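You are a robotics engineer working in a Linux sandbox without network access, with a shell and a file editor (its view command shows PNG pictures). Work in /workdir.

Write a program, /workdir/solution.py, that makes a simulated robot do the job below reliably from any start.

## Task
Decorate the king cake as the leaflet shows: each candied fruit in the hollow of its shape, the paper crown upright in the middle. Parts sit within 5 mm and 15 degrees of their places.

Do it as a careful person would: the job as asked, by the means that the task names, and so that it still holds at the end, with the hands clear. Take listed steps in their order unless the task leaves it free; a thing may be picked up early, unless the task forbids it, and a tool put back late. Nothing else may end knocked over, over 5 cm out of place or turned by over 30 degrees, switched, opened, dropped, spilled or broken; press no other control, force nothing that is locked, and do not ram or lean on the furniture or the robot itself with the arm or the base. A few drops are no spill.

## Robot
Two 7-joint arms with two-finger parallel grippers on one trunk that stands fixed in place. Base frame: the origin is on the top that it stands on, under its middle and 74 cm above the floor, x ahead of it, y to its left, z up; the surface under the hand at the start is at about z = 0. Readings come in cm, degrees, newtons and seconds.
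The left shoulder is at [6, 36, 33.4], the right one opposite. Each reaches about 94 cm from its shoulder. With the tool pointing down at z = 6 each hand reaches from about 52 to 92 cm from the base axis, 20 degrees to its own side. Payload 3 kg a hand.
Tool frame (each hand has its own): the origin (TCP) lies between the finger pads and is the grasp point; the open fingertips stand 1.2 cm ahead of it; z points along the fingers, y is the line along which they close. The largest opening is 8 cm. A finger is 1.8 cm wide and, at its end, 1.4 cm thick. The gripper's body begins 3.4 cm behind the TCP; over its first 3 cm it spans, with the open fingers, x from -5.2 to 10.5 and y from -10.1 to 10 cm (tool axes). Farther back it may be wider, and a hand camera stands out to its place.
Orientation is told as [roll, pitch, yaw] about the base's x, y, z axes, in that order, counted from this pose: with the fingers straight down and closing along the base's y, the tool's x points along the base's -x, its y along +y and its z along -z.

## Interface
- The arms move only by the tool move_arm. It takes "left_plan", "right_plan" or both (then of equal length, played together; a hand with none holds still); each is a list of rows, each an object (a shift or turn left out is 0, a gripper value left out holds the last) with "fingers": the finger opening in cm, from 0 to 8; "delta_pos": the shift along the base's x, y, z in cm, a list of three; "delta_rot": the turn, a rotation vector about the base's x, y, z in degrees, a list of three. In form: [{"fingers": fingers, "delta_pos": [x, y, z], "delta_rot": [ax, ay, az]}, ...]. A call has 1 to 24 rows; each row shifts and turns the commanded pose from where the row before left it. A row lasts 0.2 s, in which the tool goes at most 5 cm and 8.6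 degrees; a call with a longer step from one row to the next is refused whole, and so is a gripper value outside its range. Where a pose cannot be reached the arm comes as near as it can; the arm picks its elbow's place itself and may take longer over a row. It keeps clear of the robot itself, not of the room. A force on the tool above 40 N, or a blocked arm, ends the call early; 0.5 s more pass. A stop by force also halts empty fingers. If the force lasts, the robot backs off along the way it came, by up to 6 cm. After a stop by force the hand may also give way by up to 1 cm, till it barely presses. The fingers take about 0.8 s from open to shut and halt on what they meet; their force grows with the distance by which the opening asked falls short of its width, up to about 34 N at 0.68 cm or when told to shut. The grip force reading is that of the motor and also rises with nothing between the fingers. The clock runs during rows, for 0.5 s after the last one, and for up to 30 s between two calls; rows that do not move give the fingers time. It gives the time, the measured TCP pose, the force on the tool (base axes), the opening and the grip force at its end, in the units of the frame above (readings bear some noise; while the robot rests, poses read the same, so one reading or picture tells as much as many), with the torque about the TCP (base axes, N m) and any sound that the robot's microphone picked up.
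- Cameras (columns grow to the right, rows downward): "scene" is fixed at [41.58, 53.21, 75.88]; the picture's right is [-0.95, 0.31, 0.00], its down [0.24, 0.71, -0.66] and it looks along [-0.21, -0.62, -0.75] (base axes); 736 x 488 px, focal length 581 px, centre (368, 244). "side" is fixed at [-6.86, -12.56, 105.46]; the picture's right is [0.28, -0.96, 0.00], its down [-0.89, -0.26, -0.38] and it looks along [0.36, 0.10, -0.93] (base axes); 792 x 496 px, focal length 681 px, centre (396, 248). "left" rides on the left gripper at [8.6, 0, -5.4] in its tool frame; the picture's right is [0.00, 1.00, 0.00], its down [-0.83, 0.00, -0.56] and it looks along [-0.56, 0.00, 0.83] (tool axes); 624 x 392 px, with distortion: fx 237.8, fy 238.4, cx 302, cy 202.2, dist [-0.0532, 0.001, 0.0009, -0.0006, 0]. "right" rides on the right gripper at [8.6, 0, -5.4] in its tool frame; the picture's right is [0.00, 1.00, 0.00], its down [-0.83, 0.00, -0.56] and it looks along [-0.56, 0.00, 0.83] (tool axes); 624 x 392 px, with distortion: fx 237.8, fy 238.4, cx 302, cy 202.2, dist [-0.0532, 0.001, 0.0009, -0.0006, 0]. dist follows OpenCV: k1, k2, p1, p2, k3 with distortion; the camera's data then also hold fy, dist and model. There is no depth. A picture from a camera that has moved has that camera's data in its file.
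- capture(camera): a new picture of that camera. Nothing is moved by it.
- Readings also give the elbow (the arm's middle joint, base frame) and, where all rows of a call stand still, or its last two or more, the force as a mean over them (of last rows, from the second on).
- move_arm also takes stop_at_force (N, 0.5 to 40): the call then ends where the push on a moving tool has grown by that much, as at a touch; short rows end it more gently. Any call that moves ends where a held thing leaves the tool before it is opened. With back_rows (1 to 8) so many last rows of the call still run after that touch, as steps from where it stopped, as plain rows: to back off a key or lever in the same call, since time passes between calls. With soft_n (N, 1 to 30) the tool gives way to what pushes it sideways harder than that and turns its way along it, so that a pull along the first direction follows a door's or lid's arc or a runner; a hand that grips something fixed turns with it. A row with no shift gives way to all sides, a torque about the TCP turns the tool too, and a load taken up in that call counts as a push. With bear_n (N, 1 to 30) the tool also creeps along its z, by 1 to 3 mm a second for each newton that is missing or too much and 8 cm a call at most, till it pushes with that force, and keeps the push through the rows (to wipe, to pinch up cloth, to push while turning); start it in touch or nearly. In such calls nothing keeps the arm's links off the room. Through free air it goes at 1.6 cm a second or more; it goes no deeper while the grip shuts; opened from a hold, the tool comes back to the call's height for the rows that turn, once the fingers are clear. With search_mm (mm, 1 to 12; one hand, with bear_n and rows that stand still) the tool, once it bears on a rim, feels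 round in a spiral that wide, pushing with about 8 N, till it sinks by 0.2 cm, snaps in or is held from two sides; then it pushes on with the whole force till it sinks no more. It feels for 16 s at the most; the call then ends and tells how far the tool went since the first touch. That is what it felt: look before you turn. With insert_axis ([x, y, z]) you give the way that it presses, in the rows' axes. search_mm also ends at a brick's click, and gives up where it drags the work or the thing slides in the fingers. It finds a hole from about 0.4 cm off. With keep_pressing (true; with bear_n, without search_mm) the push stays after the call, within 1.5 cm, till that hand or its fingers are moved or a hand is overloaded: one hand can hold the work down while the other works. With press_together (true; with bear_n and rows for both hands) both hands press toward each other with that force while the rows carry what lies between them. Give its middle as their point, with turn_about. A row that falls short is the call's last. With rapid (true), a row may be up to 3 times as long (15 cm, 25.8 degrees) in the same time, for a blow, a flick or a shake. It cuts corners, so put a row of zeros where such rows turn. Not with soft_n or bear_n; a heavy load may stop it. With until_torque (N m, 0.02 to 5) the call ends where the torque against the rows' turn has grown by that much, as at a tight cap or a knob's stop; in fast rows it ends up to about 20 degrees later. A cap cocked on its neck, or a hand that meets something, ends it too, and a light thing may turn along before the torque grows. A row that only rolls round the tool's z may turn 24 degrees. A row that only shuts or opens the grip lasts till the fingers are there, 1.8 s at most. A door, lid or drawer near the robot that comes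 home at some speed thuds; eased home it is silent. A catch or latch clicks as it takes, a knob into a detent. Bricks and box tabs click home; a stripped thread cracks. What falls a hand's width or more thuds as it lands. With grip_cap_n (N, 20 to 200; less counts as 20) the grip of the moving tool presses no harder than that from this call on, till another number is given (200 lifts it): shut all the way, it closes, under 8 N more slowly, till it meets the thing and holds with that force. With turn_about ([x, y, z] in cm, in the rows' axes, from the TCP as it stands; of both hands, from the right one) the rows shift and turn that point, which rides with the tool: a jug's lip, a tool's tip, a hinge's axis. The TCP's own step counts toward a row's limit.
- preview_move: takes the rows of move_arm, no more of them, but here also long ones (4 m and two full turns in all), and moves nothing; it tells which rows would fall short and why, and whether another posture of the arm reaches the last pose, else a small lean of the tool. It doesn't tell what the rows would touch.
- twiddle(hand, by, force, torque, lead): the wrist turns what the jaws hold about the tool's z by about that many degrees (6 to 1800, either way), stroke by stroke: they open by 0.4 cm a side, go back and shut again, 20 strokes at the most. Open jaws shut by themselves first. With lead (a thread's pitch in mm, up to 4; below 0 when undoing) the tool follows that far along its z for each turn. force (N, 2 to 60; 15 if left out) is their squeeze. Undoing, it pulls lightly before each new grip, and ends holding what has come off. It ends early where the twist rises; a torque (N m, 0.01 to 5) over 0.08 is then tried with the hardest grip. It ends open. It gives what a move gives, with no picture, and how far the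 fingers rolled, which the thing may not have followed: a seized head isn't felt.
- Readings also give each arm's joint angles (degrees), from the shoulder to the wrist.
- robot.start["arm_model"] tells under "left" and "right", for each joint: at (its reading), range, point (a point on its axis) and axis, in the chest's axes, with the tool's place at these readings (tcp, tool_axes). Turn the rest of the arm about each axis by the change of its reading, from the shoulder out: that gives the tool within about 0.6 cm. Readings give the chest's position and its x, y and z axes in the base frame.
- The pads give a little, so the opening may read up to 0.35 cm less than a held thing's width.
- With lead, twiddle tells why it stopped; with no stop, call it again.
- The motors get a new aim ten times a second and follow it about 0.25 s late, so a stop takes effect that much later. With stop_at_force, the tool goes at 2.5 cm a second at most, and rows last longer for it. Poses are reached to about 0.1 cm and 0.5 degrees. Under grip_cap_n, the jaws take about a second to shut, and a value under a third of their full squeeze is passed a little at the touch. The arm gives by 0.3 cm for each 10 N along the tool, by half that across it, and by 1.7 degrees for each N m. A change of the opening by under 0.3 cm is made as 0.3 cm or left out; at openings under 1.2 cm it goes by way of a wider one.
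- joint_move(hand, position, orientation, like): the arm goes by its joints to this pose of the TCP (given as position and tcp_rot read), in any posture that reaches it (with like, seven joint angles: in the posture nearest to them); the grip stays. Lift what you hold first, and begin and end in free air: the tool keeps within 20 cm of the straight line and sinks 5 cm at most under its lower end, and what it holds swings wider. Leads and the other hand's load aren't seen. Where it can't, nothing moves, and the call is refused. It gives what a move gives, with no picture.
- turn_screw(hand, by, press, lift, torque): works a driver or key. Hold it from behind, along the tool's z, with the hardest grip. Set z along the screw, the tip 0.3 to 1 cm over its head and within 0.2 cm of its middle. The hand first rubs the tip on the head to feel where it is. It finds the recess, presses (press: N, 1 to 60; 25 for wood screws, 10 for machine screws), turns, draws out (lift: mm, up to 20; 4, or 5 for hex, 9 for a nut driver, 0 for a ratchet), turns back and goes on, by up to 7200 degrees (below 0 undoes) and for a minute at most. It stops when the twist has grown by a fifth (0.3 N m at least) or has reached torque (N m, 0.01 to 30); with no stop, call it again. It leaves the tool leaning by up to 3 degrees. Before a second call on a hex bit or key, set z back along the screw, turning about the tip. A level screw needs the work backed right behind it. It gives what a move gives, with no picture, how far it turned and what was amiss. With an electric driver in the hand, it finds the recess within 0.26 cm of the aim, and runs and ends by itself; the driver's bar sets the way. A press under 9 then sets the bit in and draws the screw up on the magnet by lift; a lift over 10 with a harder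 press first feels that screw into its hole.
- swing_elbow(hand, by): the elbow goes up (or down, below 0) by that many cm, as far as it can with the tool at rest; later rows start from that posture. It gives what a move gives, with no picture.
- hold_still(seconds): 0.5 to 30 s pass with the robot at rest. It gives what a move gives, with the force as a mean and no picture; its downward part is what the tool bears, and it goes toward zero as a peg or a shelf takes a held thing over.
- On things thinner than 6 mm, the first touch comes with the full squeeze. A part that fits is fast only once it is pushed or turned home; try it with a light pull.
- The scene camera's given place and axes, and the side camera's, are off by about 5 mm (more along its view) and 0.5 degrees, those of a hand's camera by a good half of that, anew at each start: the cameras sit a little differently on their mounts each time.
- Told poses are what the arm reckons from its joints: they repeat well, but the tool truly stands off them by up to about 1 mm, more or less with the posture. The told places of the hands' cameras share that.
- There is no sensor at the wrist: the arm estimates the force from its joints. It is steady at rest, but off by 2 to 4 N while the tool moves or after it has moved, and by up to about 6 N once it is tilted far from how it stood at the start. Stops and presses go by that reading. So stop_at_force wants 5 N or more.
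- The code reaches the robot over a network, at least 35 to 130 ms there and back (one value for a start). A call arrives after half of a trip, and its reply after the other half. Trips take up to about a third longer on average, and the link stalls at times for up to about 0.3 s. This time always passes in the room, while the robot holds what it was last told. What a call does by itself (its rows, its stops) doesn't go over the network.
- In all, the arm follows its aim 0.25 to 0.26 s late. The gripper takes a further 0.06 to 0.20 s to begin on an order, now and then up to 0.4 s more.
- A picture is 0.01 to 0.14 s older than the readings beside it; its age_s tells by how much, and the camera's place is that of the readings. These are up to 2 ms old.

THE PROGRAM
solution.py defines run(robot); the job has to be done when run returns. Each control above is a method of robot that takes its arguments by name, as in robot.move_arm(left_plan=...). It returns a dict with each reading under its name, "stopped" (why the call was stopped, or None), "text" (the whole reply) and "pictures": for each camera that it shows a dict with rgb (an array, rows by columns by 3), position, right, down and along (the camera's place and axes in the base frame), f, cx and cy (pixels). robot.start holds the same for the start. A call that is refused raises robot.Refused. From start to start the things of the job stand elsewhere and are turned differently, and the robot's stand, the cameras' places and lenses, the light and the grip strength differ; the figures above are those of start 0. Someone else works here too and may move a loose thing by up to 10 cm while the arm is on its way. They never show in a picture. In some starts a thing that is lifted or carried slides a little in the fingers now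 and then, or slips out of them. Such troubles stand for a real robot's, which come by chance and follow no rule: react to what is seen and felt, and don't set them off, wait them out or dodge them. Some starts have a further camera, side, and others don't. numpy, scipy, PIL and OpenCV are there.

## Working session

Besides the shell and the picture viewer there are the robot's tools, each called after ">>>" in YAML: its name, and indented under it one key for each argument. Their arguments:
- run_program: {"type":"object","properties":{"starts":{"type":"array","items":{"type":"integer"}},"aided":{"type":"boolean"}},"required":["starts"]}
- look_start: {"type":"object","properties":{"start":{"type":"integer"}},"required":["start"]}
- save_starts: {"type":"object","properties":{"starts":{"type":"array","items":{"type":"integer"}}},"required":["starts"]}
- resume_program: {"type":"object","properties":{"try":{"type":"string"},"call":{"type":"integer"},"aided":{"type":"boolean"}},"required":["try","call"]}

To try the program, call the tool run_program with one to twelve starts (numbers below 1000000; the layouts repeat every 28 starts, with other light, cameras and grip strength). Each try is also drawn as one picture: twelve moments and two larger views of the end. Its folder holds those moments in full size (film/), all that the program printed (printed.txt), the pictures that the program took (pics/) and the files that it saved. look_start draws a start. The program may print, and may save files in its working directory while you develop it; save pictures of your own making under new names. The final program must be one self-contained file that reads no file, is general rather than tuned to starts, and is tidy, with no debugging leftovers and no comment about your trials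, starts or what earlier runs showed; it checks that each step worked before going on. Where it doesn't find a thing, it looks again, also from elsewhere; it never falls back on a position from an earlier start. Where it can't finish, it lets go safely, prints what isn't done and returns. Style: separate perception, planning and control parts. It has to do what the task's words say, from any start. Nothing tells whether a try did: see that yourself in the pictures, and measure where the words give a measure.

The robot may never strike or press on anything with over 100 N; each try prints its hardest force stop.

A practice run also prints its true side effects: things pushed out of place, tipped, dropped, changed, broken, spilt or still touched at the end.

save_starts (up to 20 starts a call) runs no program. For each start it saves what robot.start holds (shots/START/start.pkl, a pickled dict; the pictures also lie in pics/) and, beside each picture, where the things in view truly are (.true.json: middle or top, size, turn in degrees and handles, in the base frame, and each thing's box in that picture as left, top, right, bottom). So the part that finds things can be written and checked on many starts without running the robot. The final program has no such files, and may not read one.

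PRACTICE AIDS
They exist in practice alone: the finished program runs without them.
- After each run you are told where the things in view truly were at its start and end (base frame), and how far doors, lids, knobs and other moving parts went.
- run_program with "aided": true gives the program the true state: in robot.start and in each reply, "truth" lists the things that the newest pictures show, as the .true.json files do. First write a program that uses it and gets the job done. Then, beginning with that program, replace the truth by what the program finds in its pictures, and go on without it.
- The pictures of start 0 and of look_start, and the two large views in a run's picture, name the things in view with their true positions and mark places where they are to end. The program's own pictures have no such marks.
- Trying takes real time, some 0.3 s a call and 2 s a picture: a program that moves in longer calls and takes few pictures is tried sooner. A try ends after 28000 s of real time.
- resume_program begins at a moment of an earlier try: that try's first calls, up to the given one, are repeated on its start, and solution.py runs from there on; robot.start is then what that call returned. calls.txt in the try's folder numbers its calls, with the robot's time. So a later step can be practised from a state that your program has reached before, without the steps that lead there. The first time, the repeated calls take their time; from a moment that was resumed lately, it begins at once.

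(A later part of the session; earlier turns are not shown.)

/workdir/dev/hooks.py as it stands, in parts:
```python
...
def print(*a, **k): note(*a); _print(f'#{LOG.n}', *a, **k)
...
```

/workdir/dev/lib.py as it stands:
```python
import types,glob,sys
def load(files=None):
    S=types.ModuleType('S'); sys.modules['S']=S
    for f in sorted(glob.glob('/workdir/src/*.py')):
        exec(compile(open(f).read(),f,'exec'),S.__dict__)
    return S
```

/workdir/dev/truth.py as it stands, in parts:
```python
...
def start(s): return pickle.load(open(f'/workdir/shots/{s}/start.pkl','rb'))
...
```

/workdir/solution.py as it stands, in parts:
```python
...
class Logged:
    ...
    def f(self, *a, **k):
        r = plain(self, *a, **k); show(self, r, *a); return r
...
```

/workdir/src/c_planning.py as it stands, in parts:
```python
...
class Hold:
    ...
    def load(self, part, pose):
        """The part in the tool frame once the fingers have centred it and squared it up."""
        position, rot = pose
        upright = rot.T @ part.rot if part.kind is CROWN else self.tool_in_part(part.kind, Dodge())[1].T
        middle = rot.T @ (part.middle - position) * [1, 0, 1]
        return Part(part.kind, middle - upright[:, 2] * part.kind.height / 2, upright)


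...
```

```bash
cd /workdir/dev && cat state.py notes.py showlog.py gexp.py gx.py
```

```text
import sys,time,pickle; sys.path.insert(0,'/workdir/dev')
import lib,data,cv2,numpy as np
from dataclasses import replace
S=lib.load(); np.set_printoptions(precision=2,suppress=True,linewidth=200)
K={'candied orange':S.ORANGE,'candied cherry':S.CHERRY,'candied fig':S.FIG,'candied pumpkin strip':S.STRIP,'paper crown':S.CROWN}
N={k.name:k for k in S.LEAFLET_STEPS}
def tpart(t):
    k=K[t['name']]; return S.Part(k,np.array([*t['centre'][:2],t['foot_top_z'][0]]),S.turn_z(np.radians(t['yaw'])))
_c={}
def run(r):
    if r not in _c:
        st,C=_c[r]=data.run(r); E=S.Perception(S.Scene(),st)
        for c in C[:14]: E.white_balance(c['pic']['rgb'],c['camera'])
        st['casts']=E.casts
    return _c[r]
def restore(st,c):
    s=c['scene']; sc=S.Scene()
    if s['cake']: sc.put_cake(S.Flat(*s['cake']))
    sc.parts=[S.Part(N[n],f.copy(),R.copy(),d) for n,f,R,d in s['parts']]; sc.dishes=[S.Flat(*d) for d in s['dishes']]; sc.leaflets=[S.Flat(*d) for d in s['leaflets']]
    sc.far_edge,sc.right_edge,sc.left_edge=s['edges']; E=S.Perception(sc,st)
    for k,v in s['corr'].items(): E.corrections[k][:]=v
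    if 'casts' in s: E.casts.update({k:list(v) for k,v in s['casts'].items()})
    elif 'casts' in st: E.casts={k:list(v) for k,v in st['casts'].items()}
    E.loads={h:S.Part(N[n],f,R) for h,(n,f,R) in s['loads'].items()}
    return sc,E,(E.view(c['pic'],c['camera'],c['read']) if 'pic' in c else None)
def at(r,n):
    st,C=run(r); c=next(c for c in C if c['n']>=n); return (c,)+restore(st,c)
def image(v,z=1.): return cv2.resize(np.uint8(S.colours(v.logs[0])+.5)[:,:,::-1].copy(),None,fx=z,fy=z,interpolation=cv2.INTER_CUBIC)
def dots(im,v,P,z=1.,col=(255,255,0)):
    for u in v.project(P): cv2.circle(im,tuple(np.int32((u+.5)*z)),1,col,-1)
def crop(v,point,outlines=(),text='',half=75,z=2,gain=1):
    im=cv2.convertScaleAbs(image(v,z),alpha=gain)
    for o,col in zip(outlines,[(255,255,0),(255,0,255),(0,255,0)]*9): dots(im,v,o,z,col)
    im=cv2.getRectSubPix(im,(int(2*half*z),)*2,tuple(np.clip(v.project(point),0,[623,391])*z))
    for i,t in enumerate(text.split('\n')): cv2.putText(im,t,(2,14+15*i),0,.45,(0,255,255))
    return im
def sheet(ims,cols=4,path='/workdir/dev/t.png'):
    ims=list(ims); cols=min(cols,len(ims))
    while len(ims)%cols: ims.append(ims[0]*0)
    cv2.imwrite(path,np.vstack([np.hstack(ims[i:i+cols]) for i in range(0,len(ims),cols)]))
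import pickle,sys,glob
for r in sorted(sum([glob.glob('/workdir/runs/'+a) for a in sys.argv[1:]],[])):
    D=pickle.load(open(r+'/log.pkl','rb')); print('==',r[14:],end='')
    for n,t in D['notes']:
        print(('\n#%d '%n if t[:4] not in ('grip','off ','held') else ' | ')+t,end='')
    print()
import pickle,sys,numpy as np
L=pickle.load(open(f'runs/{sys.argv[1]}/log.pkl','rb'))['log']; a,b=int(sys.argv[2]),int(sys.argv[3])
for e in L:
    if not a<=e['n']<=b: continue
    kw=e['kw']; h=kw.get('hand') or kw.get('camera') or ('left' if 'left_plan' in kw else 'right')
    st='/'.join(x for x in e['stack'] if x not in('run','call','f','do_step','picture'))[-42:]
    if 'refused' in e: print(e['n'],e['name'],st,'REFUSED',np.round(kw.get('position',0),1),np.round(kw.get('orientation',0)),np.round(kw.get('like',0)),e['refused'][:60]); continue
    r=e['read']
    if e['name']=='capture': print(e['n'],'cap',h,st); continue
    print(e['n'],e['name'][:5],h[0],st,r['time_s'],r[h+'_position'],r[h+'_tcp_rot'],'F',r[h+'_ft_force'],'o',r[h+'_opening'],r[h+'_grip_force'],[round(x) for x in r[h+'_joint angles']],r['stopped'] or '', [l for l in r['text'].split('\n') if 'sound' in l or 'heard' in l] or '')
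import pickle, random
def run(robot):
    h='right'; t=[robot.start['time_s']]; LOG={}; R=random.Random(1)
    def rd(r):
        dt=r['time_s']-t[0]; t[0]=r['time_s']
        return (r[h+'_opening'],r[h+'_grip_force'],round(dt,1),bool(r['stopped']))
    def call(rows,**kw): return rd(robot.move_arm(right_plan=rows,**kw))
    def test(w,n=16):
        o=[]
        for k in range(n):
            a=call([{'fingers':round(W+R.uniform(.7,1.4),2)}]); b=call([{'fingers':w}]); c=rd(robot.hold_still(seconds=0.5)); o.append((a,b,c))
        LOG['A%.2f'%w]=o
    W=round(robot.start[h+'_opening']-1.3,1)
    for bite in (.30,.38,.46,.54): test(round(W-bite,2))
    call([{'fingers':W+1.3}]); pickle.dump(LOG,open('log.pkl','wb'))
import pickle,sys
L=pickle.load(open(f'/workdir/runs/{sys.argv[1]}/log.pkl','rb'))
for k,o in L.items():
    print(k.ljust(15),' '.join('%.2f/%.0f%s%s%s'%(b[0],b[1],'S' if b[3] else '','' if b[2]<1.35 else '(%.1f)'%b[2],'' if abs(c[1]-b[1])<1.5 else '>%.0f'%c[1]) for a,b,c in o))
    if len(sys.argv)>2: print('   open'.ljust(15),' '.join('%.2f'%a[0] for a,b,c in o))
```

```bash
cd /workdir && python3 dev/notes.py '021_start59' '021_start79'; python3 dev/showlog.py 021_start59 160 185
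```

```text
== 021_start59
#32 cake [33.69  1.94] 0.5 dishes 2 leaflet 1 edges [ 39.31 -59.94  45.06] parts 13 ['left', 'right']
#32 orange r-10 c4 [ 33.82 -26.31] | grip 1.85 8.5N | off [ 0.03 -0.03  0.  ] 2
#50 orange l+20 c4 [32.68 27.8 ] | grip 1.84 10.3N | held [-0.1  -0.   -0.14] | held [0.09 0.   0.13] | off [0.04 0.1  0.  ] 0
#70 fig>spot l+42 c6 [21.53 23.91] | grip 2.58 8.0N | held [ 0.09 -0.    0.13] | off [0.   0.09 0.  ] 0
#88 orange l+42E c18 [19.79 30.21] | grip 3.35 4.0N
#110 examined orange True 0.12 0.31 | off [0.05 0.11 0.  ] 18
#110 no transfer
#112 no transfer
#112 No hand can bring the orange to its place now.
#112 pumpki l+10 c2 [ 27.39 -19.9 ] | grip 1.39 13.7N | off [-0.04  0.06  0.  ] 0
#130 pumpki l+30 c6 [27.51 26.09] | grip 1.41 14.7N | off [0.11 0.04 0.  ] 0
#148 pumpki r+0 c1 [ 39.63 -25.99] | grip 1.39 14.2N | off [-0.03  0.    0.  ] 0
#167 fig r+0 c1 [ 39.18 -19.5 ] | grip 2.21 5.6N | off [ 0.13 -0.17  0.  ] 0
#189 fig l+0 c1 [ 33.46 -19.71] | grip 2.5 10.0N | off [ 0.17 -0.23  0.  ] 0
#211 fig l+0 c1 [43.67 22.03] | grip 2.58 9.5N | off [0.   0.03 0.  ] 0
#229 cherry l-10 c3 [ 28.12 -26.6 ] | grip 1.96 8.7N | off [ 0.03 -0.03  0.  ] 0
#246 cherry l+30 c5 [30.28 34.29] | grip 1.94 10.1N | off [0. 0. 0.] 0
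#264 cherry l+42 c7 [25.18 31.95] | grip 1.94 8.1N | off [-0.03  0.07  0.  ] 0
#289 examined orange True 0.09 0.31
#289 no transfer
#291 no transfer
#291 No hand can bring the orange to its place now.
#291 paper  r+30 c14 [  9.12 -14.97] | grip 5.36 5.3N | off [-0.11 -0.04 -0.  ] 0
#317 examined orange True 0.12 0.33
#317 orange>spot r+42 c7 [ 11.6  -15.44]
#324 Trying again: the orange is not where it was.
#324 no transfer
#327 no transfer
#327 No hand can bring the orange to its place now.
#333 examined orange True 0.14 0.32
#334 Not done: 1 x orange.
#334 pics 125 cpu 126 sim 521.3
== 021_start79
#31 cake [28.78 -3.12] 0.1 dishes 2 leaflet 1 edges [ 39.22 -59.88  52.12] parts 11 ['left', 'right']
#31 orange r-20 c6 [ 33.34 -32.71] | grip 1.88 8.4N | off [-0.04  0.03  0.  ] 3
#49 orange l-20 c4 [28.53 20.81] | grip 1.85 9.3N
#71 examined orange True 0.17 0.05 | off [ 0.1  -0.14  0.  ] 3
#71 orange l+42 c11 [22.04 32.27] | grip 1.85 10.5N | off [0.03 0.07 0.  ] 2
#89 pumpki l+30 c5 [23.79 23.7 ] | grip 1.43 11.9N | off [ 0.07 -0.03  0.  ] 0
#107 pumpki l+20 c4 [ 26.14 -27.08] | grip 1.43 11.8N | off [0.   0.04 0.  ] 0
#125 pumpki r-10 c2 [ 38.96 -31.54] | grip 1.4 9.9N | off [-0.06  0.06  0.  ] 2
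#145 fig r-10 c2 [ 37.8  -25.23] | grip 2.49 9.8N | off [ 0.16 -0.15  0.  ] 0
#165 fig l+10 c2 [ 32.08 -26.  ] | grip 2.52 14.4N | off [ 0.21 -0.21  0.  ] 0
#187 fig l+42 c9 [18.52 26.93] | grip 2.6 6.9N | off [-0.03  0.1   0.  ] 0
#205 cherry l-20 c3 [31.76 26.75] | grip 1.96 5.7N | held [-0.09  0.   -0.12] | off [-0.04 -0.01  0.  ] 0
#222 cherry l+30 c5 [26.89 29.29] | grip 1.93 7.0N | off [0. 0. 0.] 0
#240 cherry r+30 c6 [ 27.43 -33.69] | grip 1.96 6.8N | off [-0.07  0.04  0.  ] 0
#261 paper  r-20 c35 [  3.61 -13.11] | grip 5.4 5.6N | held [-0.13 -0.   -0.13]
#275 Trying again: the right arm has no clear route.
#276 Trying again: the right arm has no clear route.
#277 Trying again: the right arm has no clear route.
#278 Trying again: the right arm has no clear route.
#279 Trying again: the right arm has no clear route.
#279 Trying again: the paper crown could not be set down.
#287 paper >spot r+42 c27 [  3.19 -12.64] | grip 5.38 3.0N | held None | held None | off [ 0.06 -0.05  0.  ] 0
#312 paper  l-20 c10 [ 28.84 -28.17] | grip 5.32 5.9N | held [-0.23 -0.   -0.24] | off [0.08 0.01 0.  ] 0
#335 The cake is decorated.
#335 pics 127 cpu 112 sim 487.2
160 joint r er/set_down/travel/swing/joint_move/arrive 246.6 [41.85, 2.02, 10.58] [0.2, -0.2, -179.5] F [-0.9, 0.7, -1.8] o 1.39 14.1 [47, 18, 0, 133, 0, 29, -134]  
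161 cap right e/carry_out/deliver/set_down/aim_load/look
162 move_ r rry_out/deliver/set_down/move/arrive/drive 247.8 [41.89, 2.02, 8.18] [0.1, -0.2, -179.6] F [-1.2, -1.4, 0.6] o 1.39 14.1 [46, 22, 0, 132, 0, 26, -134]  
163 cap right e/carry_out/deliver/set_down/aim_load/look
164 move_ r rry_out/deliver/set_down/move/arrive/drive 249.2 [41.92, 2.05, 7.03] [0.1, -0.2, -179.6] F [-1.7, 0.8, -1.8] o 1.39 15.0 [46, 23, 0, 132, 0, 25, -134]  
165 move_ r ate/carry_out/deliver/set_down/set_fingers 250.2 [41.91, 2.04, 7.02] [0.1, -0.2, -179.6] F [-1.7, 0.9, -1.5] o 2.01 0.1 [46, 23, 0, 132, 0, 25, -134]  
166 move_ r rry_out/deliver/set_down/move/arrive/drive 251.6 [41.85, 1.99, 11.61] [0.1, -0.1, -179.6] F [0.2, 0.5, -2.2] o 2.01 0.1 [46, 17, 1, 133, 0, 31, -133]  
167 cap right decorate/carry_out/deliver/set_down/look
168 move_ r decorate/carry_out/pick_up/set_fingers 254.6 [41.86, 1.99, 11.59] [0.2, -0.2, -179.6] F [0.2, 0.4, -1.8] o 4.1 0.1 [46, 17, 1, 133, 0, 31, -133]  
169 joint r out/pick_up/travel/swing/joint_move/arrive 258.1 [39.14, -19.5, 10.6] [0.0, -0.1, 45.0] F [-2.1, 1.1, -1.4] o 4.1 0.1 [32, 0, -6, 162, 0, 18, -18]  
170 cap right decorate/carry_out/pick_up/sight/look
171 move_ r corate/carry_out/pick_up/move/arrive/drive 260.1 [39.19, -19.42, 4.93] [0.0, 0.0, 45.1] F [1.2, 0.2, 0.0] o 4.1 0.1 [26, 12, 1, 160, -1, 8, -18]  
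172 cap right decorate/carry_out/pick_up/sight/look
173 move_ r corate/carry_out/pick_up/move/arrive/drive 262.6 [39.12, -19.49, 2.06] [0.0, -0.1, 45.1] F [-0.3, 0.1, -1.1] o 4.1 0.1 [26, 19, 0, 158, -2, 3, -18]  
174 cap right decorate/carry_out/pick_up/look
175 move_ r /carry_out/pick_up/grip_gently/set_fingers 264.0 [39.12, -19.49, 2.07] [0.0, -0.1, 45.1] F [-0.5, -0.2, -1.1] o 2.07 20.5 [26, 19, 0, 158, -2, 3, -18] stopped in row 1 (right hand): the held thing left the tool; the commanded pose is now the measured one 
176 move_ r /carry_out/pick_up/grip_gently/set_fingers 264.8 [39.12, -19.49, 2.07] [0.0, -0.1, 45.1] F [-0.4, 0.0, -0.9] o 4.1 0.0 [26, 19, 0, 158, -2, 3, -18]  
177 move_ r /carry_out/pick_up/grip_gently/set_fingers 265.8 [39.12, -19.49, 2.07] [0.0, -0.1, 45.1] F [-0.3, -0.2, -1.0] o 2.33 1.5 [26, 19, 0, 158, -2, 3, -18]  
178 move_ r /carry_out/pick_up/grip_gently/set_fingers 266.7 [39.12, -19.5, 2.07] [0.0, -0.1, 45.1] F [-0.4, -0.2, -0.9] o 4.13 0.0 [26, 19, 0, 158, -2, 3, -18]  
179 move_ r /carry_out/pick_up/grip_gently/set_fingers 268.1 [39.12, -19.5, 2.06] [0.0, -0.1, 45.1] F [-0.5, 0.0, -0.8] o 2.21 5.6 [26, 19, 0, 158, -2, 3, -18]  
180 move_ r corate/carry_out/pick_up/move/arrive/drive 269.6 [39.09, -19.57, 10.61] [0.0, -0.1, 45.1] F [-2.4, 0.2, -0.7] o 2.21 6.4 [24, 0, 2, 162, 0, 18, -19]  
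181 cap right decorate/carry_out/pick_up/look
182 joint r er/set_down/travel/swing/joint_move/arrive 271.7 [26.53, 6.02, 10.64] [-0.2, 0.3, 83.1] F [-1.2, -1.6, -1.3] o 2.21 5.8 [63, 12, 1, 144, -1, 25, -18]  
183 cap right e/carry_out/deliver/set_down/aim_load/look
184 move_ r rry_out/deliver/set_down/move/arrive/drive 272.9 [26.58, 5.93, 8.22] [-0.1, -0.2, 83.0] F [-0.4, -1.1, -0.4] o 2.21 5.9 [62, 15, 1, 144, -1, 21, -18]  
185 cap right e/carry_out/deliver/set_down/aim_load/look
```

```bash
cd /workdir/dev && cat > figs.py <<'EOF'
import pickle,sys,glob,numpy as np
from scipy.spatial.transform import Rotation as Ro
rows=[]
for r in sorted(sum([glob.glob('/workdir/runs/'+a) for a in sys.argv[2:]],[])):
    try: D=pickle.load(open(r+'/log.pkl','rb')); L=D['log']
    except Exception: continue
    last=None; truth=None
    for e in L:
        if 'refused' in e: continue
        if e['name']=='capture' and e.get('truth'): truth=e['truth']
        if e['name']=='move_arm' and 'grip_gently' in e['stack'] and truth:
            h='left' if 'left_plan' in e['kw'] else 'right'; a=e['kw'][h+'_plan'][-1].get('fingers'); R=e['read']
            if a is not None and a<last[h+'_opening']:
                p=np.array(R[h+'_position']); M=Ro.from_euler('xyz',R[h+'_tcp_rot'],degrees=True).as_matrix()@np.diag([-1.,1,-1])
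                T=[t for t in truth if sys.argv[1] in t['name']]
                if T:
                    t=min(T,key=lambda t:np.linalg.norm(np.array(t['centre'])-p))
                    if np.linalg.norm(np.array(t['centre'])-p)<2:
                        ang=(np.degrees(np.arctan2(M[1,1],M[0,1]))-t['yaw'])%180
                        lean=np.degrees(np.arcsin(M[2,0]))
                        rows.append((ang,lean,a,R[h+'_opening'],R[h+'_grip_force'],M.T@(np.array(t['centre'])-p),r[14:],e['n'],t['size'] if 'size' in t else None))
        last=e['read']
np.set_printoptions(precision=2,suppress=True)
for x in sorted(rows,key=lambda x:x[0]): print('%5.0f lean %4.0f ask %.2f got %.2f %4.1fN'%x[:5],*x[5:])
EOF
python3 figs.py fig '01[4-9]*' '02*'
```

```text
    2 lean    0 ask 2.62 got 2.75  2.3N [-0.    0.06  0.31] 014_start31 243 [2.8, 2.8, 2.8]
    7 lean  -20 ask 2.48 got 2.63  6.3N [-0.03  0.01  0.44] 021_start67 186 [2.8, 2.8, 2.8]
   17 lean  -20 ask 2.62 got 2.67  4.4N [ 0.09 -0.06  0.36] 014_start28 213 [2.8, 2.8, 2.8]
   20 lean    0 ask 2.48 got 2.65  6.0N [-0.11  0.02  0.24] 021_start77 157 [2.8, 2.8, 2.8]
   24 lean   -0 ask 2.48 got 2.53 13.2N [ 0.08 -0.08  0.26] 021_start59 199 [2.8, 2.8, 2.8]
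   24 lean   -0 ask 2.33 got 2.50 10.0N [ 0.03 -0.01  0.25] 021_start59 201 [2.8, 2.8, 2.8]
   33 lean   42 ask 2.62 got 2.29 18.4N [-0.06  0.    0.45] 014_start37 177 [2.8, 2.8, 2.8]
   34 lean   42 ask 2.62 got 2.62  0.0N [-0.1  -0.08  0.46] 014_start37 190 [2.8, 2.8, 2.8]
   34 lean   42 ask 2.44 got 2.46  0.9N [-0.09 -0.08  0.45] 014_start37 192 [2.8, 2.8, 2.8]
   34 lean   42 ask 2.62 got 2.67  0.1N [-0.03 -0.08  0.48] 014_start37 201 [2.8, 2.8, 2.8]
   34 lean   42 ask 2.44 got 2.37  5.1N [-0.02 -0.08  0.48] 014_start37 203 [2.8, 2.8, 2.8]
   39 lean    0 ask 2.48 got 2.58  9.5N [-0.02 -0.13  0.24] 021_start59 219 [2.8, 2.8, 2.8]
   62 lean   42 ask 2.48 got 2.58  8.0N [-0.03 -0.13  0.5 ] 021_start59 78 [2.8, 2.8, 2.8]
   63 lean   42 ask 2.62 got 2.75  2.4N [-0.1  -0.08  0.42] 014_start31 224 [2.8, 2.8, 2.8]
   68 lean   -0 ask 2.62 got 2.67  5.0N [-0.13 -0.16  0.24] 014_start37 224 [2.8, 2.8, 2.8]
   70 lean   -0 ask 2.62 got 2.67  4.1N [-0.05  0.    0.24] 014_start28 181 [2.8, 2.8, 2.8]
   71 lean   30 ask 2.48 got 2.59  9.4N [-0.16 -0.05  0.43] 021_start67 168 [2.8, 2.8, 2.8]
   73 lean   -0 ask 2.48 got 2.60  6.8N [-0.09 -0.08  0.3 ] 021_start75 169 [2.8, 2.8, 2.8]
   74 lean   10 ask 2.48 got 2.62  6.4N [-0.08 -0.06  0.36] 021_start65 161 [2.8, 2.8, 2.8]
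   75 lean   30 ask 2.62 got 2.65  5.6N [-0.12 -0.06  0.4 ] 014_start37 156 [2.8, 2.8, 2.8]
   80 lean    0 ask 2.62 got 2.70  2.9N [-0.05  0.06  0.27] 014_start28 156 [2.8, 2.8, 2.8]
   81 lean  -10 ask 2.48 got 2.55  4.8N [ 0.01 -0.13  0.33] 021_start79 153 [2.8, 2.8, 2.8]
   81 lean  -10 ask 2.33 got 2.49  9.8N [ 0.02 -0.14  0.32] 021_start79 155 [2.8, 2.8, 2.8]
   86 lean   42 ask 2.48 got 2.64  6.5N [-0.11 -0.04  0.43] 021_start75 149 [2.8, 2.8, 2.8]
   88 lean   -0 ask 2.62 got 2.75  2.7N [-0.2  -0.01  0.25] 014_start31 205 [2.8, 2.8, 2.8]
  112 lean   42 ask 2.48 got 2.60  6.9N [ 0.02 -0.04  0.52] 021_start79 195 [2.8, 2.8, 2.8]
  122 lean   10 ask 2.48 got 2.58  9.3N [-0.02 -0.03  0.32] 021_start75 130 [2.8, 2.8, 2.8]
  136 lean   30 ask 2.48 got 2.65  6.5N [ 0.02 -0.09  0.45] 021_start65 197 [2.8, 2.8, 2.8]
  144 lean   20 ask 2.62 got 2.67  3.4N [-0.04 -0.1   0.42] 014_start49 535 [2.8, 2.8, 2.8]
  144 lean   42 ask 2.48 got 2.61  7.0N [ 0.04 -0.03  0.55] 021_start77 175 [2.8, 2.8, 2.8]
  145 lean    0 ask 2.48 got 2.63  5.7N [-0.13 -0.09  0.24] 021_start67 205 [2.8, 2.8, 2.8]
  146 lean   -0 ask 2.48 got 2.62  6.8N [-0.03 -0.    0.25] 021_start65 179 [2.8, 2.8, 2.8]
  151 lean   -0 ask 2.62 got 2.69  2.7N [-0.05  0.08  0.25] 014_start49 422 [2.8, 2.8, 2.8]
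  151 lean    0 ask 2.48 got 2.61  8.0N [0.06 0.04 0.25] 021_start77 139 [2.8, 2.8, 2.8]
  155 lean   -0 ask 2.48 got 2.07 20.5N [-0.05 -0.06  0.27] 021_start59 175 [2.8, 2.8, 2.8]
  155 lean   -0 ask 2.33 got 2.33  1.5N [-0.05 -0.06  0.27] 021_start59 177 [2.8, 2.8, 2.8]
  155 lean   -0 ask 2.18 got 2.21  5.6N [-0.06 -0.06  0.26] 021_start59 179 [2.8, 2.8, 2.8]
  174 lean   10 ask 2.48 got 2.55 15.4N [ 0.08 -0.08  0.37] 021_start79 175 [2.8, 2.8, 2.8]
  174 lean   10 ask 2.33 got 2.52 14.4N [ 0.08 -0.08  0.36] 021_start79 177 [2.8, 2.8, 2.8]
  177 lean    0 ask 2.62 got 2.70  4.0N [ 0.02 -0.05  0.22] 014_start49 465 [2.8, 2.8, 2.8]
```

```bash
cd /workdir && for r in 015_start37 016_start37 017_start37 018_start28 019_start31 020_start31; do echo == $r; ls runs/$r | tr '\n' ' '; echo; python3 dev/gx.py $r 2>&1 | cut -c1-330; done
```

```text
== 015_start37
calls.txt film film.png log.pkl pics printed.txt solution.py 
A1.98           1.89/5 1.76/23 2.02/1 1.91/5 1.91/5 1.76/22 2.02/2 1.76/23 2.02/1 1.76/23 2.02/1 1.91/5 1.78/23 2.02/1 1.78/22 2.02/1
A1.94           1.97/2 1.76/27 1.89/5 1.97/2 1.76/26 1.89/6 1.97/2 1.76/26 1.89/6 1.97/2 1.91/6 1.97/2 1.91/6 1.97/2 1.76/26 1.91/6(1.4)
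A1.9            1.74/27S 1.74/26 1.74/27S 1.74/26 1.74/27 1.74/27 1.74/27S 1.74/26 1.76/27 1.74/26 1.74/27S 1.74/27 1.74/27S 1.74/27 1.74/27 1.74/27
A1.86           1.93/3 1.93/3 1.93/3 1.93/3 1.93/3 1.93/3 1.93/3 1.93/3 1.93/3 1.93/3 1.93/3 1.93/4 1.93/3 1.93/3 1.93/3 1.93/4
A1.82           1.89/6 1.91/4 1.87/11>4 1.85/11>30 1.89/3 1.89/3 1.89/3 1.89/3 1.89/3 1.89/3 1.89/3 1.89/3 1.89/3 1.89/3 1.89/3 1.89/3
A1.78           1.68/30S(1.5) 1.68/26S 1.68/30S 1.68/26S(1.5) 1.68/26S 1.78/25>30 1.76/27 1.68/26S(1.4) 1.74/26 1.68/26S 1.76/27 1.70/25S 1.68/30S(1.4) 1.68/26S 1.78/27 1.70/25S
A1.74           1.85/4 1.83/7(1.4) 1.83/7 1.83/7 1.83/7 1.83/7 1.83/7 1.83/7 1.83/6 1.83/7 1.83/7 1.83/8(1.4) 1.83/6 1.83/7 1.83/7 1.83/7
A1.7            1.83/7 1.81/6(1.7) 1.81/7 1.83/7(1.7) 1.81/6(1.6) 1.83/7 1.83/6(1.7) 1.83/6(1.6) 1.83/6(1.7) 1.83/6(1.6) 1.83/6(1.5) 1.83/7 1.83/6(1.6) 1.83/6(1.6) 1.83/7(1.7) 1.81/7
A1.62           1.78/9(1.6) 1.78/10 1.78/11 1.78/10 1.78/10 1.81/9(1.7) 1.81/10(1.7) 1.78/9(1.6) 1.78/9(1.5) 1.81/9(1.5) 1.78/11 1.81/9(1.5) 1.81/10 1.78/9(1.7) 1.78/10 1.76/10
A1.82 from 2.5  1.87/3 1.70/24S 1.68/24S 1.89/2 1.87/2 1.87/2 1.87/3 1.87/3 1.87/3 1.87/3 1.87/3 1.87/3 1.87/3 1.87/3 1.87/3 1.87/3
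A1.82 from 2.9  1.87/3 1.87/3 1.87/3 1.87/3 1.87/3 1.87/3 1.87/3 1.87/3 1.87/3 1.87/3 1.87/2 1.87/3 1.87/3 1.87/3 1.87/3 1.87/3
A1.82 from 3.7  1.87/3 1.87/3 1.87/3 1.87/2 1.87/3 1.87/3 1.87/3 1.87/3 1.87/3 1.87/4 1.87/3 1.87/3 1.70/24S 1.70/25S(1.4) 1.89/2 1.89/3
A1.82 from 4.1  1.87/3 1.87/3 1.87/3 1.87/3 1.87/4 1.87/3 1.87/3 1.87/3 1.70/24S 1.70/24S(1.6) 1.89/2 1.89/2 1.89/3 1.89/3 1.89/3 1.89/4
== 016_start37
calls.txt film film.png log.pkl pics printed.txt solution.py 
A1.82           1.97/7(1.6) 1.97/7(1.5) 1.95/8(1.6) 1.95/9(1.7) 1.95/7(1.8) 1.95/9(1.7) 1.91/12>8 1.97/7(1.6) 1.95/8 1.95/6(1.6) 1.91/12>7 1.93/8(1.6) 1.95/7(1.5) 1.95/7(1.7) 1.95/7(1.6) 1.95/7(1.5) 1.95/7(1.7) 1.93/8(1.8) 1.95/7(1.7) 1.93/9 1.95/6(1.7) 1.95/6(1.7) 1.95/7(1.6) 1.95/6(1.6)
A1.79           1.95/7(1.6) 1.95/7(1.6) 1.93/7(1.8) 1.93/8 1.93/8(1.6) 1.93/7(1.7) 1.93/8 1.91/9(1.7) 1.93/8(1.7) 1.93/7(1.7) 1.93/8 1.91/8(1.7) 1.95/6(1.7) 1.93/8(1.4) 1.93/6(1.5) 1.93/8 1.93/8(1.6) 1.89/12>8 1.95/7(1.7) 1.93/8 1.91/8 1.93/7(1.5) 1.91/8 1.93/7(1.6)
A1.76           1.91/9(1.6) 1.93/8 1.93/7(1.5) 1.93/7(1.6) 1.89/9(1.6) 1.89/9(1.7) 1.89/9(1.6) 1.91/8(1.6) 1.91/8 1.89/9(1.7) 1.89/9(1.7) 1.89/9(1.7) 1.91/8(1.7) 1.91/9(1.9) 1.91/10 1.91/9(1.5) 1.91/10 1.89/9(1.9) 1.89/9(1.6) 1.89/11>9 1.89/10 1.89/9 1.89/9 1.89/9(1.7)
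A1.73           1.89/9(1.5) 1.89/10 1.89/9(1.7) 1.87/9(1.7) 1.89/11 1.89/10 1.89/9(1.6) 1.89/10 1.87/11 1.87/9(1.6) 1.89/9(1.9) 1.89/10 1.87/9(1.7) 1.87/8(1.7) 1.87/9(1.7) 1.87/9(1.6) 1.87/9(1.5) 1.87/9(1.7) 1.87/9(1.7) 1.87/9(1.9) 1.87/11>9 1.87/10 1.87/8(1.7) 1.87/9(1.6)
A1.70           1.87/10(1.7) 1.85/10 1.87/10(1.5) 1.85/9(1.7) 1.85/11 1.85/9(1.5) 1.87/9(1.5) 1.85/10 1.85/11 1.85/9(1.5) 1.85/11 1.85/11 1.85/10 1.85/9(1.5) 1.85/10(1.7) 1.85/11 1.85/9(1.6) 1.87/11 1.85/9(1.6) 1.87/10 1.85/9(1.7) 1.85/10 1.85/11>10 1.85/9(1.7)
== 017_start37
calls.txt film film.png log.pkl pics printed.txt solution.py 
A2.52           2.60/11>7 2.62/7(1.7) 2.62/7(1.6) 2.62/7 2.62/6(1.7) 2.58/11>7 2.62/7(1.7) 2.62/6(1.7) 2.60/8 2.65/6(1.7) 2.62/7(1.7) 2.60/11>7 2.62/7(1.7) 2.62/7(1.6) 2.60/8 2.62/7(1.6) 2.62/7(1.7) 2.60/8 2.62/7(1.7) 2.62/7 2.62/7 2.60/7 2.62/7(1.7) 2.62/7(1.7)
A2.49           2.62/8(1.7) 2.62/6(1.6) 2.62/7(1.6) 2.62/6(1.7) 2.62/6(1.7) 2.62/6(1.7) 2.62/7(1.9) 2.62/7(1.7) 2.62/7(1.7) 2.62/7(1.7) 2.62/7(1.6) 2.62/7(1.8) 2.62/7(1.6) 2.62/7(1.5) 2.62/6(1.6) 2.62/7(1.6) 2.60/9(1.4) 2.62/7(1.7) 2.62/7(1.6) 2.62/7(1.7) 2.60/8 2.62/7(1.7) 2.62/7(1.6) 2.60/8(1.5)
A2.46           2.58/9(1.5) 2.58/9(1.6) 2.62/7(1.7) 2.62/7(1.4) 2.58/9(1.6) 2.62/7(1.5) 2.58/10>8 2.62/8(1.6) 2.62/7(1.5) 2.58/9(1.6) 2.58/9(2.1) 2.58/9>7 2.62/7(1.5)>9 2.58/9(1.7) 2.62/6(1.7) 2.62/9(1.7) 2.62/7(1.7) 2.58/10>7 2.58/9(1.6) 2.58/9(1.6) 2.62/7(1.7) 2.62/8(1.6) 2.62/8(1.6) 2.62/7(1.5)
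A2.43           2.56/11>9 2.58/11 2.58/10(1.5) 2.58/10 2.58/9(1.7) 2.58/9(1.4) 2.58/10 2.58/10(1.7) 2.60/8(1.6) 2.58/10(1.7) 2.58/7(1.6) 2.58/7(1.5) 2.58/7(1.5) 2.58/8 2.54/11>8 2.58/8 2.58/8 2.58/7(1.6) 2.58/7(1.5) 2.56/9(1.5) 2.56/9(1.7) 2.56/8(1.7) 2.58/8(1.5) 2.56/10>7
A2.40           2.56/9(1.7) 2.56/9(1.9) 2.56/9(1.5) 2.56/9(1.5) 2.54/10 2.56/10 2.56/10(1.7) 2.56/10(1.6) 2.54/10 2.56/9(1.7) 2.54/10(1.6) 2.56/10(1.5) 2.56/9(1.7) 2.54/10(1.6) 2.54/10(1.5) 2.56/9(1.7) 2.54/10(1.5) 2.54/11(1.4) 2.56/11 2.54/10 2.54/10 2.56/7(1.6) 2.54/9(1.7) 2.54/9(1.7)
== 018_start28
calls.txt film film.png log.pkl pics printed.txt solution.py 
A5.30           5.39/3 5.37/3 5.34/4 5.31/5 5.37/3 5.34/3 5.34/4 5.28/5S 5.37/3 5.34/3 5.28/5S 5.34/4 5.34/4 5.25/6S 5.34/3 5.31/0S>8
A5.22           5.28/3 5.25/3 5.22/0S>2 5.13/5 5.25/1 5.13/5 5.25/1 5.13/5 5.25/1 5.13/5 5.25/1 5.10/4 5.25/1 5.13/6 5.25/2 5.10/4
A5.14           5.16/2 5.16/0S(1.7)>23 5.02/4 5.16/2 5.02/4 5.16/1 5.02/4 5.16/2 5.02/5 5.16/2 5.02/5 5.16/1(1.4) 5.02/4 5.16/2 5.02/4 5.16/1
A5.06           5.10/3 5.08/3 4.99/5S 4.61/22S(1.4)>2 4.96/5 5.10/2 4.96/5 5.10/2 4.96/4 5.10/1 4.96/5 5.10/1 4.96/5 5.10/1 4.96/5 5.10/1
== 019_start31
calls.txt film film.png printed.txt solution.py 
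Traceback (most recent call last):
  File "/workdir/dev/gx.py", line 2, in <module>
    L=pickle.load(open(f'/workdir/runs/{sys.argv[1]}/log.pkl','rb'))
                  ~~~~^^^^^^^^^^^^^^^^^^^^^^^^^^^^^^^^^^^^^^^^^^^^^
FileNotFoundError: [Errno 2] No such file or directory: '/workdir/runs/019_start31/log.pkl'
== 020_start31
calls.txt film film.png printed.txt solution.py 
Traceback (most recent call last):
  File "/workdir/dev/gx.py", line 2, in <module>
    L=pickle.load(open(f'/workdir/runs/{sys.argv[1]}/log.pkl','rb'))
                  ~~~~^^^^^^^^^^^^^^^^^^^^^^^^^^^^^^^^^^^^^^^^^^^^^
FileNotFoundError: [Errno 2] No such file or directory: '/workdir/runs/020_start31/log.pkl'
```

```bash
cd /workdir && cat > dev/gexp2.py <<'EOF'
import pickle, random
def run(robot):
    h='right'; t=[robot.start['time_s']]; LOG={}; R=random.Random(1)
    def rd(r):
        dt=r['time_s']-t[0]; t[0]=r['time_s']
        return (r[h+'_opening'],r[h+'_grip_force'],round(dt,1),bool(r['stopped']))
    def call(rows,**kw): return rd(robot.move_arm(**{h+'_plan':rows},**kw))
    W=round(robot.start[h+'_opening']-1.3,1)
    def test(w,n=30):
        o=LOG['A%.2f'%w]=[]
        for k in range(n):
            a=call([{'fingers':round(W+R.uniform(.7,1.4),2)}]); b=call([{'fingers':w}]); c=rd(robot.hold_still(seconds=0.5)); o.append((a,b,c))
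            if c[1]>17: return False
        return True
    for bite in BITES:
        if not test(round(W-bite,2)): break
    call([{'fingers':W+1.3}]); pickle.dump(LOG,open('log.pkl','wb'))
BITES=(.42,.48,.36,.32)
EOF
cp dev/gexp2.py solution.py
```

```text
(no output)
```

>>> resume_program:
  try: "021_start59"
  call: 173

```text
start 59: the program ran to its end; ended at 663 s after 361 calls; force stops 0; side effects: rei fig1 broken; picture: runs/022_start59/film.png
truly, at the start (base frame, cm): candied orange middle [19.8, 30.1, 1.2], turned 38.0 degrees; candied cherry middle [28.1, -26.6, 1.4], turned -11.0 degrees; candied pumpkin strip middle [27.5, 26.0, 1.1], turned 29.0 degrees; candied fig middle [39.2, -19.5, 1.8], turned -20.0 degrees; candied orange middle [33.8, -26.3, 1.2], turned 25.0 degrees; candied cherry middle [30.3, 34.1, 1.4], turned 40.0 degrees; candied pumpkin strip middle [27.5, -19.9, 1.1], turned 27.0 degrees; candied fig middle [21.6, 23.9, 1.8], turned 5.0 degrees; candied orange middle [32.7, 27.8, 1.2], turned 5.0 degrees; candied cherry middle [25.2, 31.9, 1.4], turned 19.0 degrees; candied pumpkin strip middle [39.7, -26.0, 1.1], turned -19.0 degrees; candied fig middle [33.5, -19.6, 1.8], turned 21.0 degrees; paper crown middle [9.2, -14.8, 2.0], turned -113.0 degrees; leaflet middle [61.4, -7.6, 13.3], turned -88.0 degrees; fruit dish middle [33.5, -22.9, 0.6], turned -86.0 degrees; king cake middle [33.7, 2.0, 2.8], turned -90.0 degrees
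truly, at the end (base frame, cm): candied orange middle [25.5, 1.9, 5.6], turned -15.0 degrees; candied cherry middle [28.1, -26.6, 1.4], turned -11.0 degrees; candied pumpkin strip middle [29.6, 9.1, 5.6], turned -60.0 degrees; candied fig middle [39.2, -19.5, 1.8], turned -18.0 degrees; candied orange middle [37.9, 9.1, 5.6], turned 59.0 degrees; candied cherry middle [30.3, 34.1, 1.4], turned 40.0 degrees; candied pumpkin strip middle [29.6, -5.2, 5.6], turned 60.0 degrees; candied fig middle [43.7, 21.9, 1.4], turned 28.0 degrees; candied orange middle [37.8, -5.1, 5.6], turned -59.0 degrees; candied cherry middle [25.2, 31.9, 1.4], turned 19.0 degrees; candied pumpkin strip middle [42.0, 2.0, 5.6], turned 0.0 degrees; candied fig middle [33.5, -19.6, 1.8], turned 21.0 degrees; paper crown middle [9.2, -14.8, 2.0], turned -113.0 degrees; fruit dish middle [33.5, -22.9, 0.6], turned -86.0 degrees; king cake middle [33.7, 2.0, 2.8], turned -90.0 degrees; leaflet middle [61.4, -7.6, 13.3], turned -88.0 degrees
```

```bash
cd /workdir && python3 dev/gx.py 022_start59
```

```text
A2.38           2.50/10(1.7) 2.48/10 2.48/9 2.50/8(1.5) 2.50/8(1.7) 2.50/8(1.7) 2.50/10(1.7) 2.47/9 2.48/9(1.6) 2.50/9(1.6) 2.50/8(1.5) 2.50/8(1.6) 2.48/10(1.7) 2.50/8(1.8) 2.50/8(1.6) 2.45/13>7 2.48/8(1.5) 2.47/10 2.48/8(1.7) 2.50/8(1.7) 2.50/8(1.7) 2.50/8(1.6) 2.52/6(1.7)>10 2.48/8(1.7) 2.48/8(1.6) 2.48/8(1.7) 2.48/8(1.6) 2.48/8(1.7) 2.48/10 2.47/9
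A2.32           2.43/14>9 2.47/10 2.47/9(1.7) 2.47/9(1.7) 2.45/10(1.7) 2.47/9(1.7) 2.47/9(1.7) 2.47/9(1.5) 2.45/10(1.7) 2.47/9(1.7) 2.45/9(1.7) 2.47/8(1.7) 2.40/14>9 2.45/9(1.7) 2.47/9(1.8) 2.45/10(1.4) 2.45/10(1.7) 2.45/11(1.7) 2.47/8(1.6) 2.45/9(1.6) 2.47/8(1.7) 2.45/8(1.7) 2.47/9(1.7) 2.45/9(1.6) 2.47/9(1.7) 2.45/9 2.45/9(1.7) 2.40/13>8 2.45/10(1.7) 2.45/9(1.6)
A2.44           2.06/21S>0 2.40/0 2.40/0 2.40/0 2.40/0 2.40/0 2.40/0 2.40/0 2.40/0 2.40/0 2.40/0 2.40/0 2.40/0 2.40/0 2.40/0 2.40/0 2.40/0 2.40/0 2.40/0 2.40/0 2.40/0 2.40/0 2.40/0 2.40/0 2.40/0 2.40/0 2.40/0 2.40/0 2.40/0 2.40/0
A2.48           2.48/0 2.48/0 2.48/0 2.48/0 2.48/0 2.48/0 2.48/0 2.48/0 2.48/0 2.48/0 2.48/0 2.48/0 2.48/0 2.48/0 2.48/0 2.48/0 2.48/0 2.48/0 2.48/0 2.48/0 2.48/0 2.48/0 2.48/0 2.48/0 2.48/0 2.48/0 2.48/0 2.48/0 2.48/0 2.48/0
```

```bash
cd /workdir && sed -i 's/^BITES=.*/BITES=(.44,.52,.60)/; s/n=30/n=12/' solution.py
```

```text
(no output)
```

>>> resume_program:
  try: "021_start59"
  call: 173

```text
start 59: the program ran to its end; ended at 395 s after 109 calls; force stops 0; side effects: rei fig1 broken; picture: runs/023_start59/film.png
truly, at the start (base frame, cm): candied orange middle [19.8, 30.1, 1.2], turned 38.0 degrees; candied cherry middle [28.1, -26.6, 1.4], turned -11.0 degrees; candied pumpkin strip middle [27.5, 26.0, 1.1], turned 29.0 degrees; candied fig middle [39.2, -19.5, 1.8], turned -20.0 degrees; candied orange middle [33.8, -26.3, 1.2], turned 25.0 degrees; candied cherry middle [30.3, 34.1, 1.4], turned 40.0 degrees; candied pumpkin strip middle [27.5, -19.9, 1.1], turned 27.0 degrees; candied fig middle [21.6, 23.9, 1.8], turned 5.0 degrees; candied orange middle [32.7, 27.8, 1.2], turned 5.0 degrees; candied cherry middle [25.2, 31.9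, 1.4], turned 19.0 degrees; candied pumpkin strip middle [39.7, -26.0, 1.1], turned -19.0 degrees; candied fig middle [33.5, -19.6, 1.8], turned 21.0 degrees; paper crown middle [9.2, -14.8, 2.0], turned -113.0 degrees; leaflet middle [61.4, -7.6, 13.3], turned -88.0 degrees; fruit dish middle [33.5, -22.9, 0.6], turned -86.0 degrees; king cake middle [33.7, 2.0, 2.8], turned -90.0 degrees
truly, at the end (base frame, cm): candied orange middle [25.5, 1.9, 5.6], turned -15.0 degrees; candied cherry middle [28.1, -26.6, 1.4], turned -11.0 degrees; candied pumpkin strip middle [29.6, 9.1, 5.6], turned -60.0 degrees; candied fig middle [39.2, -19.5, 1.8], turned -19.0 degrees; candied orange middle [37.9, 9.1, 5.6], turned 59.0 degrees; candied cherry middle [30.3, 34.1, 1.4], turned 40.0 degrees; candied pumpkin strip middle [29.6, -5.2, 5.6], turned 60.0 degrees; candied fig middle [43.7, 21.9, 1.4], turned 28.0 degrees; candied orange middle [37.8, -5.1, 5.6], turned -59.0 degrees; candied cherry middle [25.2, 31.9, 1.4], turned 19.0 degrees; candied pumpkin strip middle [42.0, 2.0, 5.6], turned 0.0 degrees; candied fig middle [33.5, -19.6, 1.8], turned 21.0 degrees; paper crown middle [9.2, -14.8, 2.0], turned -113.0 degrees; fruit dish middle [33.5, -22.9, 0.6], turned -86.0 degrees; king cake middle [33.7, 2.0, 2.8], turned -90.0 degrees; leaflet middle [61.4, -7.6, 13.3], turned -88.0 degrees
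```

```bash
cd /workdir && python3 dev/gx.py 023_start59
```

```text
A2.36           2.48/10(1.7) 2.50/9(1.7) 2.48/9(1.7) 2.50/8(1.7) 2.43/13>8 2.50/8(1.7) 2.48/9(1.7) 2.47/11(1.8) 2.48/8(1.6) 2.48/8(1.6) 2.48/8(1.5) 2.48/8(1.7)
A2.28           2.41/12(1.7) 2.41/12(1.6) 2.35/15>8 2.41/9(2.0) 2.41/9(1.7) 2.40/10(1.5) 2.41/9(1.6) 2.40/10(1.7) 2.41/8(1.6) 2.41/8(1.7) 2.41/9(2.2) 2.41/8(1.7)
A2.20           2.36/9(1.7) 2.36/11(1.6) 2.36/11(1.6) 2.35/12(1.5) 2.36/10 2.36/9(1.7) 2.33/12 2.36/9(1.6) 2.36/10(1.5) 2.36/11(1.6) 2.36/9(1.6) 2.36/9(1.6)
```

```bash
cd /workdir && cat > dev/gexp3.py <<'EOF'
import pickle, random
def run(robot):
    h='right'; t=[robot.start['time_s']]; R=random.Random(1)
    def rd(r):
        dt=r['time_s']-t[0]; t[0]=r['time_s']
        return (r[h+'_opening'],r[h+'_grip_force'],round(dt,1),bool(r['stopped']))
    def call(rows,**kw): return rd(robot.move_arm(**{h+'_plan':rows},**kw))
    W=round(robot.start[h+'_opening']-1.3,1); f=open('out.txt','w')
    for w in (2.66,2.60,2.54,2.48):
        for k in range(8):
            a=call([{'fingers':round(W+R.uniform(.7,2.0),2),'delta_pos':[0,0,0]}]); 
            b=call([{'fingers':w,'delta_pos':[0,0,.02 if k%2 else -.02]}]); o=[b]+[rd(robot.hold_still(seconds=0.5)) for _ in range(3)]
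            print(w,a[0],' '.join('%.2f/%.0f(%.1f)%s'%(x[0],x[1],x[2],'S'*x[3]) for x in o),file=f,flush=True)
            if max(x[1] for x in o)>17: return
EOF
cp dev/gexp3.py solution.py
```

```text
(no output)
```

>>> resume_program:
  try: "021_start59"
  call: 173

```text
start 59: the program ran to its end; ended at 429 s after 160 calls; force stops 0; side effects: rei fig1 broken; picture: runs/024_start59/film.png
truly, at the start (base frame, cm): candied orange middle [19.8, 30.1, 1.2], turned 38.0 degrees; candied cherry middle [28.1, -26.6, 1.4], turned -11.0 degrees; candied pumpkin strip middle [27.5, 26.0, 1.1], turned 29.0 degrees; candied fig middle [39.2, -19.5, 1.8], turned -20.0 degrees; candied orange middle [33.8, -26.3, 1.2], turned 25.0 degrees; candied cherry middle [30.3, 34.1, 1.4], turned 40.0 degrees; candied pumpkin strip middle [27.5, -19.9, 1.1], turned 27.0 degrees; candied fig middle [21.6, 23.9, 1.8], turned 5.0 degrees; candied orange middle [32.7, 27.8, 1.2], turned 5.0 degrees; candied cherry middle [25.2, 31.9, 1.4], turned 19.0 degrees; candied pumpkin strip middle [39.7, -26.0, 1.1], turned -19.0 degrees; candied fig middle [33.5, -19.6, 1.8], turned 21.0 degrees; paper crown middle [9.2, -14.8, 2.0], turned -113.0 degrees; leaflet middle [61.4, -7.6, 13.3], turned -88.0 degrees; fruit dish middle [33.5, -22.9, 0.6], turned -86.0 degrees; king cake middle [33.7, 2.0, 2.8], turned -90.0 degrees
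truly, at the end (base frame, cm): candied orange middle [25.5, 1.9, 5.6], turned -15.0 degrees; candied cherry middle [28.1, -26.6, 1.4], turned -11.0 degrees; candied pumpkin strip middle [29.6, 9.1, 5.6], turned -60.0 degrees; candied fig middle [39.2, -19.5, 1.8], turned -20.0 degrees; candied orange middle [37.9, 9.1, 5.6], turned 59.0 degrees; candied cherry middle [30.3, 34.1, 1.4], turned 40.0 degrees; candied pumpkin strip middle [29.6, -5.2, 5.6], turned 60.0 degrees; candied fig middle [43.7, 21.9, 1.4], turned 28.0 degrees; candied orange middle [37.8, -5.1, 5.6], turned -59.0 degrees; candied cherry middle [25.2, 31.9, 1.4], turned 19.0 degrees; candied pumpkin strip middle [42.0, 2.0, 5.6], turned 0.0 degrees; candied fig middle [33.5, -19.6, 1.8], turned 21.0 degrees; paper crown middle [9.2, -14.8, 2.0], turned -113.0 degrees; fruit dish middle [33.5, -22.9, 0.6], turned -86.0 degrees; king cake middle [33.7, 2.0, 2.8], turned -90.0 degrees; leaflet middle [61.4, -7.6, 13.3], turned -88.0 degrees
```

```bash
cd /workdir && cat runs/024_start59/out.txt
```

```text
2.66 3.71 2.31/3(1.1)S 2.64/0(1.0) 2.64/0(1.1) 2.64/0(1.1)
2.66 4.62 2.64/0(1.0) 2.64/0(1.0) 2.64/0(1.1) 2.64/0(1.0)
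2.66 4.52 2.64/0(1.1) 2.64/0(1.1) 2.64/0(1.0) 2.64/0(1.1)
2.66 3.83 2.64/0(1.0) 2.64/0(1.1) 2.64/0(1.0) 2.64/0(1.1)
2.66 4.13 2.64/0(1.0) 2.64/0(1.0) 2.64/0(1.1) 2.64/0(1.0)
2.66 4.13 2.64/0(1.0) 2.64/0(1.0) 2.64/0(1.1) 2.64/0(1.0)
2.66 4.33 2.64/0(1.0) 2.64/0(1.1) 2.64/0(1.0) 2.64/0(1.1)
2.66 4.52 2.64/0(1.2) 2.64/0(1.0) 2.64/0(1.1) 2.64/0(1.0)
2.6 3.64 2.64/0(0.9) 2.64/0(1.1) 2.64/0(1.0) 2.64/0(1.1)
2.6 3.54 2.64/0(0.9) 2.64/0(1.1) 2.64/0(1.0) 2.64/0(1.1)
2.6 4.62 2.64/0(1.0) 2.64/0(1.0) 2.64/0(1.1) 2.64/0(1.1)
2.6 4.03 2.64/0(1.0) 2.64/0(1.0) 2.64/0(1.1) 2.64/0(1.0)
2.6 4.52 2.64/0(0.9) 2.64/0(1.1) 2.64/0(1.1) 2.64/0(1.0)
2.6 3.54 2.64/0(1.0) 2.64/0(1.0) 2.64/0(1.1) 2.64/0(1.0)
2.6 4.13 2.64/0(1.1) 2.64/0(1.1) 2.64/0(1.0) 2.64/0(1.1)
2.6 4.44 2.64/0(1.2) 2.64/0(1.1) 2.64/0(1.0) 2.64/0(1.1)
2.54 3.83 2.53/0(1.0) 2.53/0(1.0) 2.53/0(1.1) 2.53/0(1.0)
2.54 4.73 2.53/0(0.9) 2.53/0(1.1) 2.53/0(1.1) 2.53/0(1.0)
2.54 4.62 2.53/0(1.1) 2.53/0(1.1) 2.53/0(1.0) 2.53/0(1.1)
2.54 3.54 2.53/0(1.0) 2.53/0(1.0) 2.53/0(1.1) 2.53/0(1.0)
2.54 3.54 2.53/0(1.0) 2.53/0(1.0) 2.53/0(1.1) 2.53/0(1.0)
2.54 4.23 2.53/0(1.1) 2.53/0(1.1) 2.53/0(1.0) 2.53/0(1.1)
2.54 4.73 2.53/0(1.0) 2.53/0(1.0) 2.53/0(1.1) 2.53/0(1.0)
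2.54 4.03 2.53/0(1.1) 2.53/0(1.1) 2.53/0(1.0) 2.53/0(1.1)
2.48 3.72 2.53/0(1.1) 2.53/0(1.1) 2.53/0(1.0) 2.53/0(1.1)
2.48 4.03 2.53/0(1.0) 2.53/0(1.0) 2.53/0(1.1) 2.53/0(1.1)
2.48 3.54 2.53/0(1.0) 2.53/0(1.0) 2.53/0(1.1) 2.53/0(1.1)
2.48 3.83 2.53/0(1.0) 2.53/0(1.1) 2.53/0(1.1) 2.53/0(1.0)
2.48 4.03 2.53/0(1.1) 2.53/0(1.1) 2.53/0(1.0) 2.53/0(1.1)
2.48 4.13 2.53/0(1.0) 2.53/0(1.0) 2.53/0(1.1) 2.53/0(1.0)
2.48 3.83 2.53/0(0.9) 2.53/0(1.1) 2.53/0(1.1) 2.53/0(1.0)
2.48 3.83 2.53/0(1.3) 2.53/0(1.1) 2.53/0(1.0) 2.53/0(1.1)
```

```bash
cd /workdir && cat > dev/gexp3.py <<'EOF'
import pickle, random
def run(robot):
    h='right'; t=[robot.start['time_s']]; R=random.Random(1)
    def rd(r):
        dt=r['time_s']-t[0]; t[0]=r['time_s']
        return (r[h+'_opening'],r[h+'_grip_force'],round(dt,1),bool(r['stopped']))
    def call(rows,**kw): return rd(robot.move_arm(**{h+'_plan':rows},**kw))
    W=round(robot.start[h+'_opening']-1.3,1); f=open('out.txt','w')
    for w,n in ((2.42,40),):
        for k in range(n):
            a=call([{'fingers':round(W+R.uniform(.7,2.0),2),'delta_pos':[0,0,0]}]); 
            b=call([{'fingers':w,'delta_pos':[0,0,.02 if k%2 else -.02]}]); o=[b]+[rd(robot.hold_still(seconds=0.5)) for _ in range(2)]
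            print(w,a[0],' '.join('%.2f/%.0f%s'%(x[0],x[1],'S'*x[3]) for x in o),file=f,flush=True,end=' | ' if k%4<3 else '\n')
            if max(x[1] for x in o)>17 or b[3]: return
EOF
cp dev/gexp3.py solution.py
```

```text
(no output)
```

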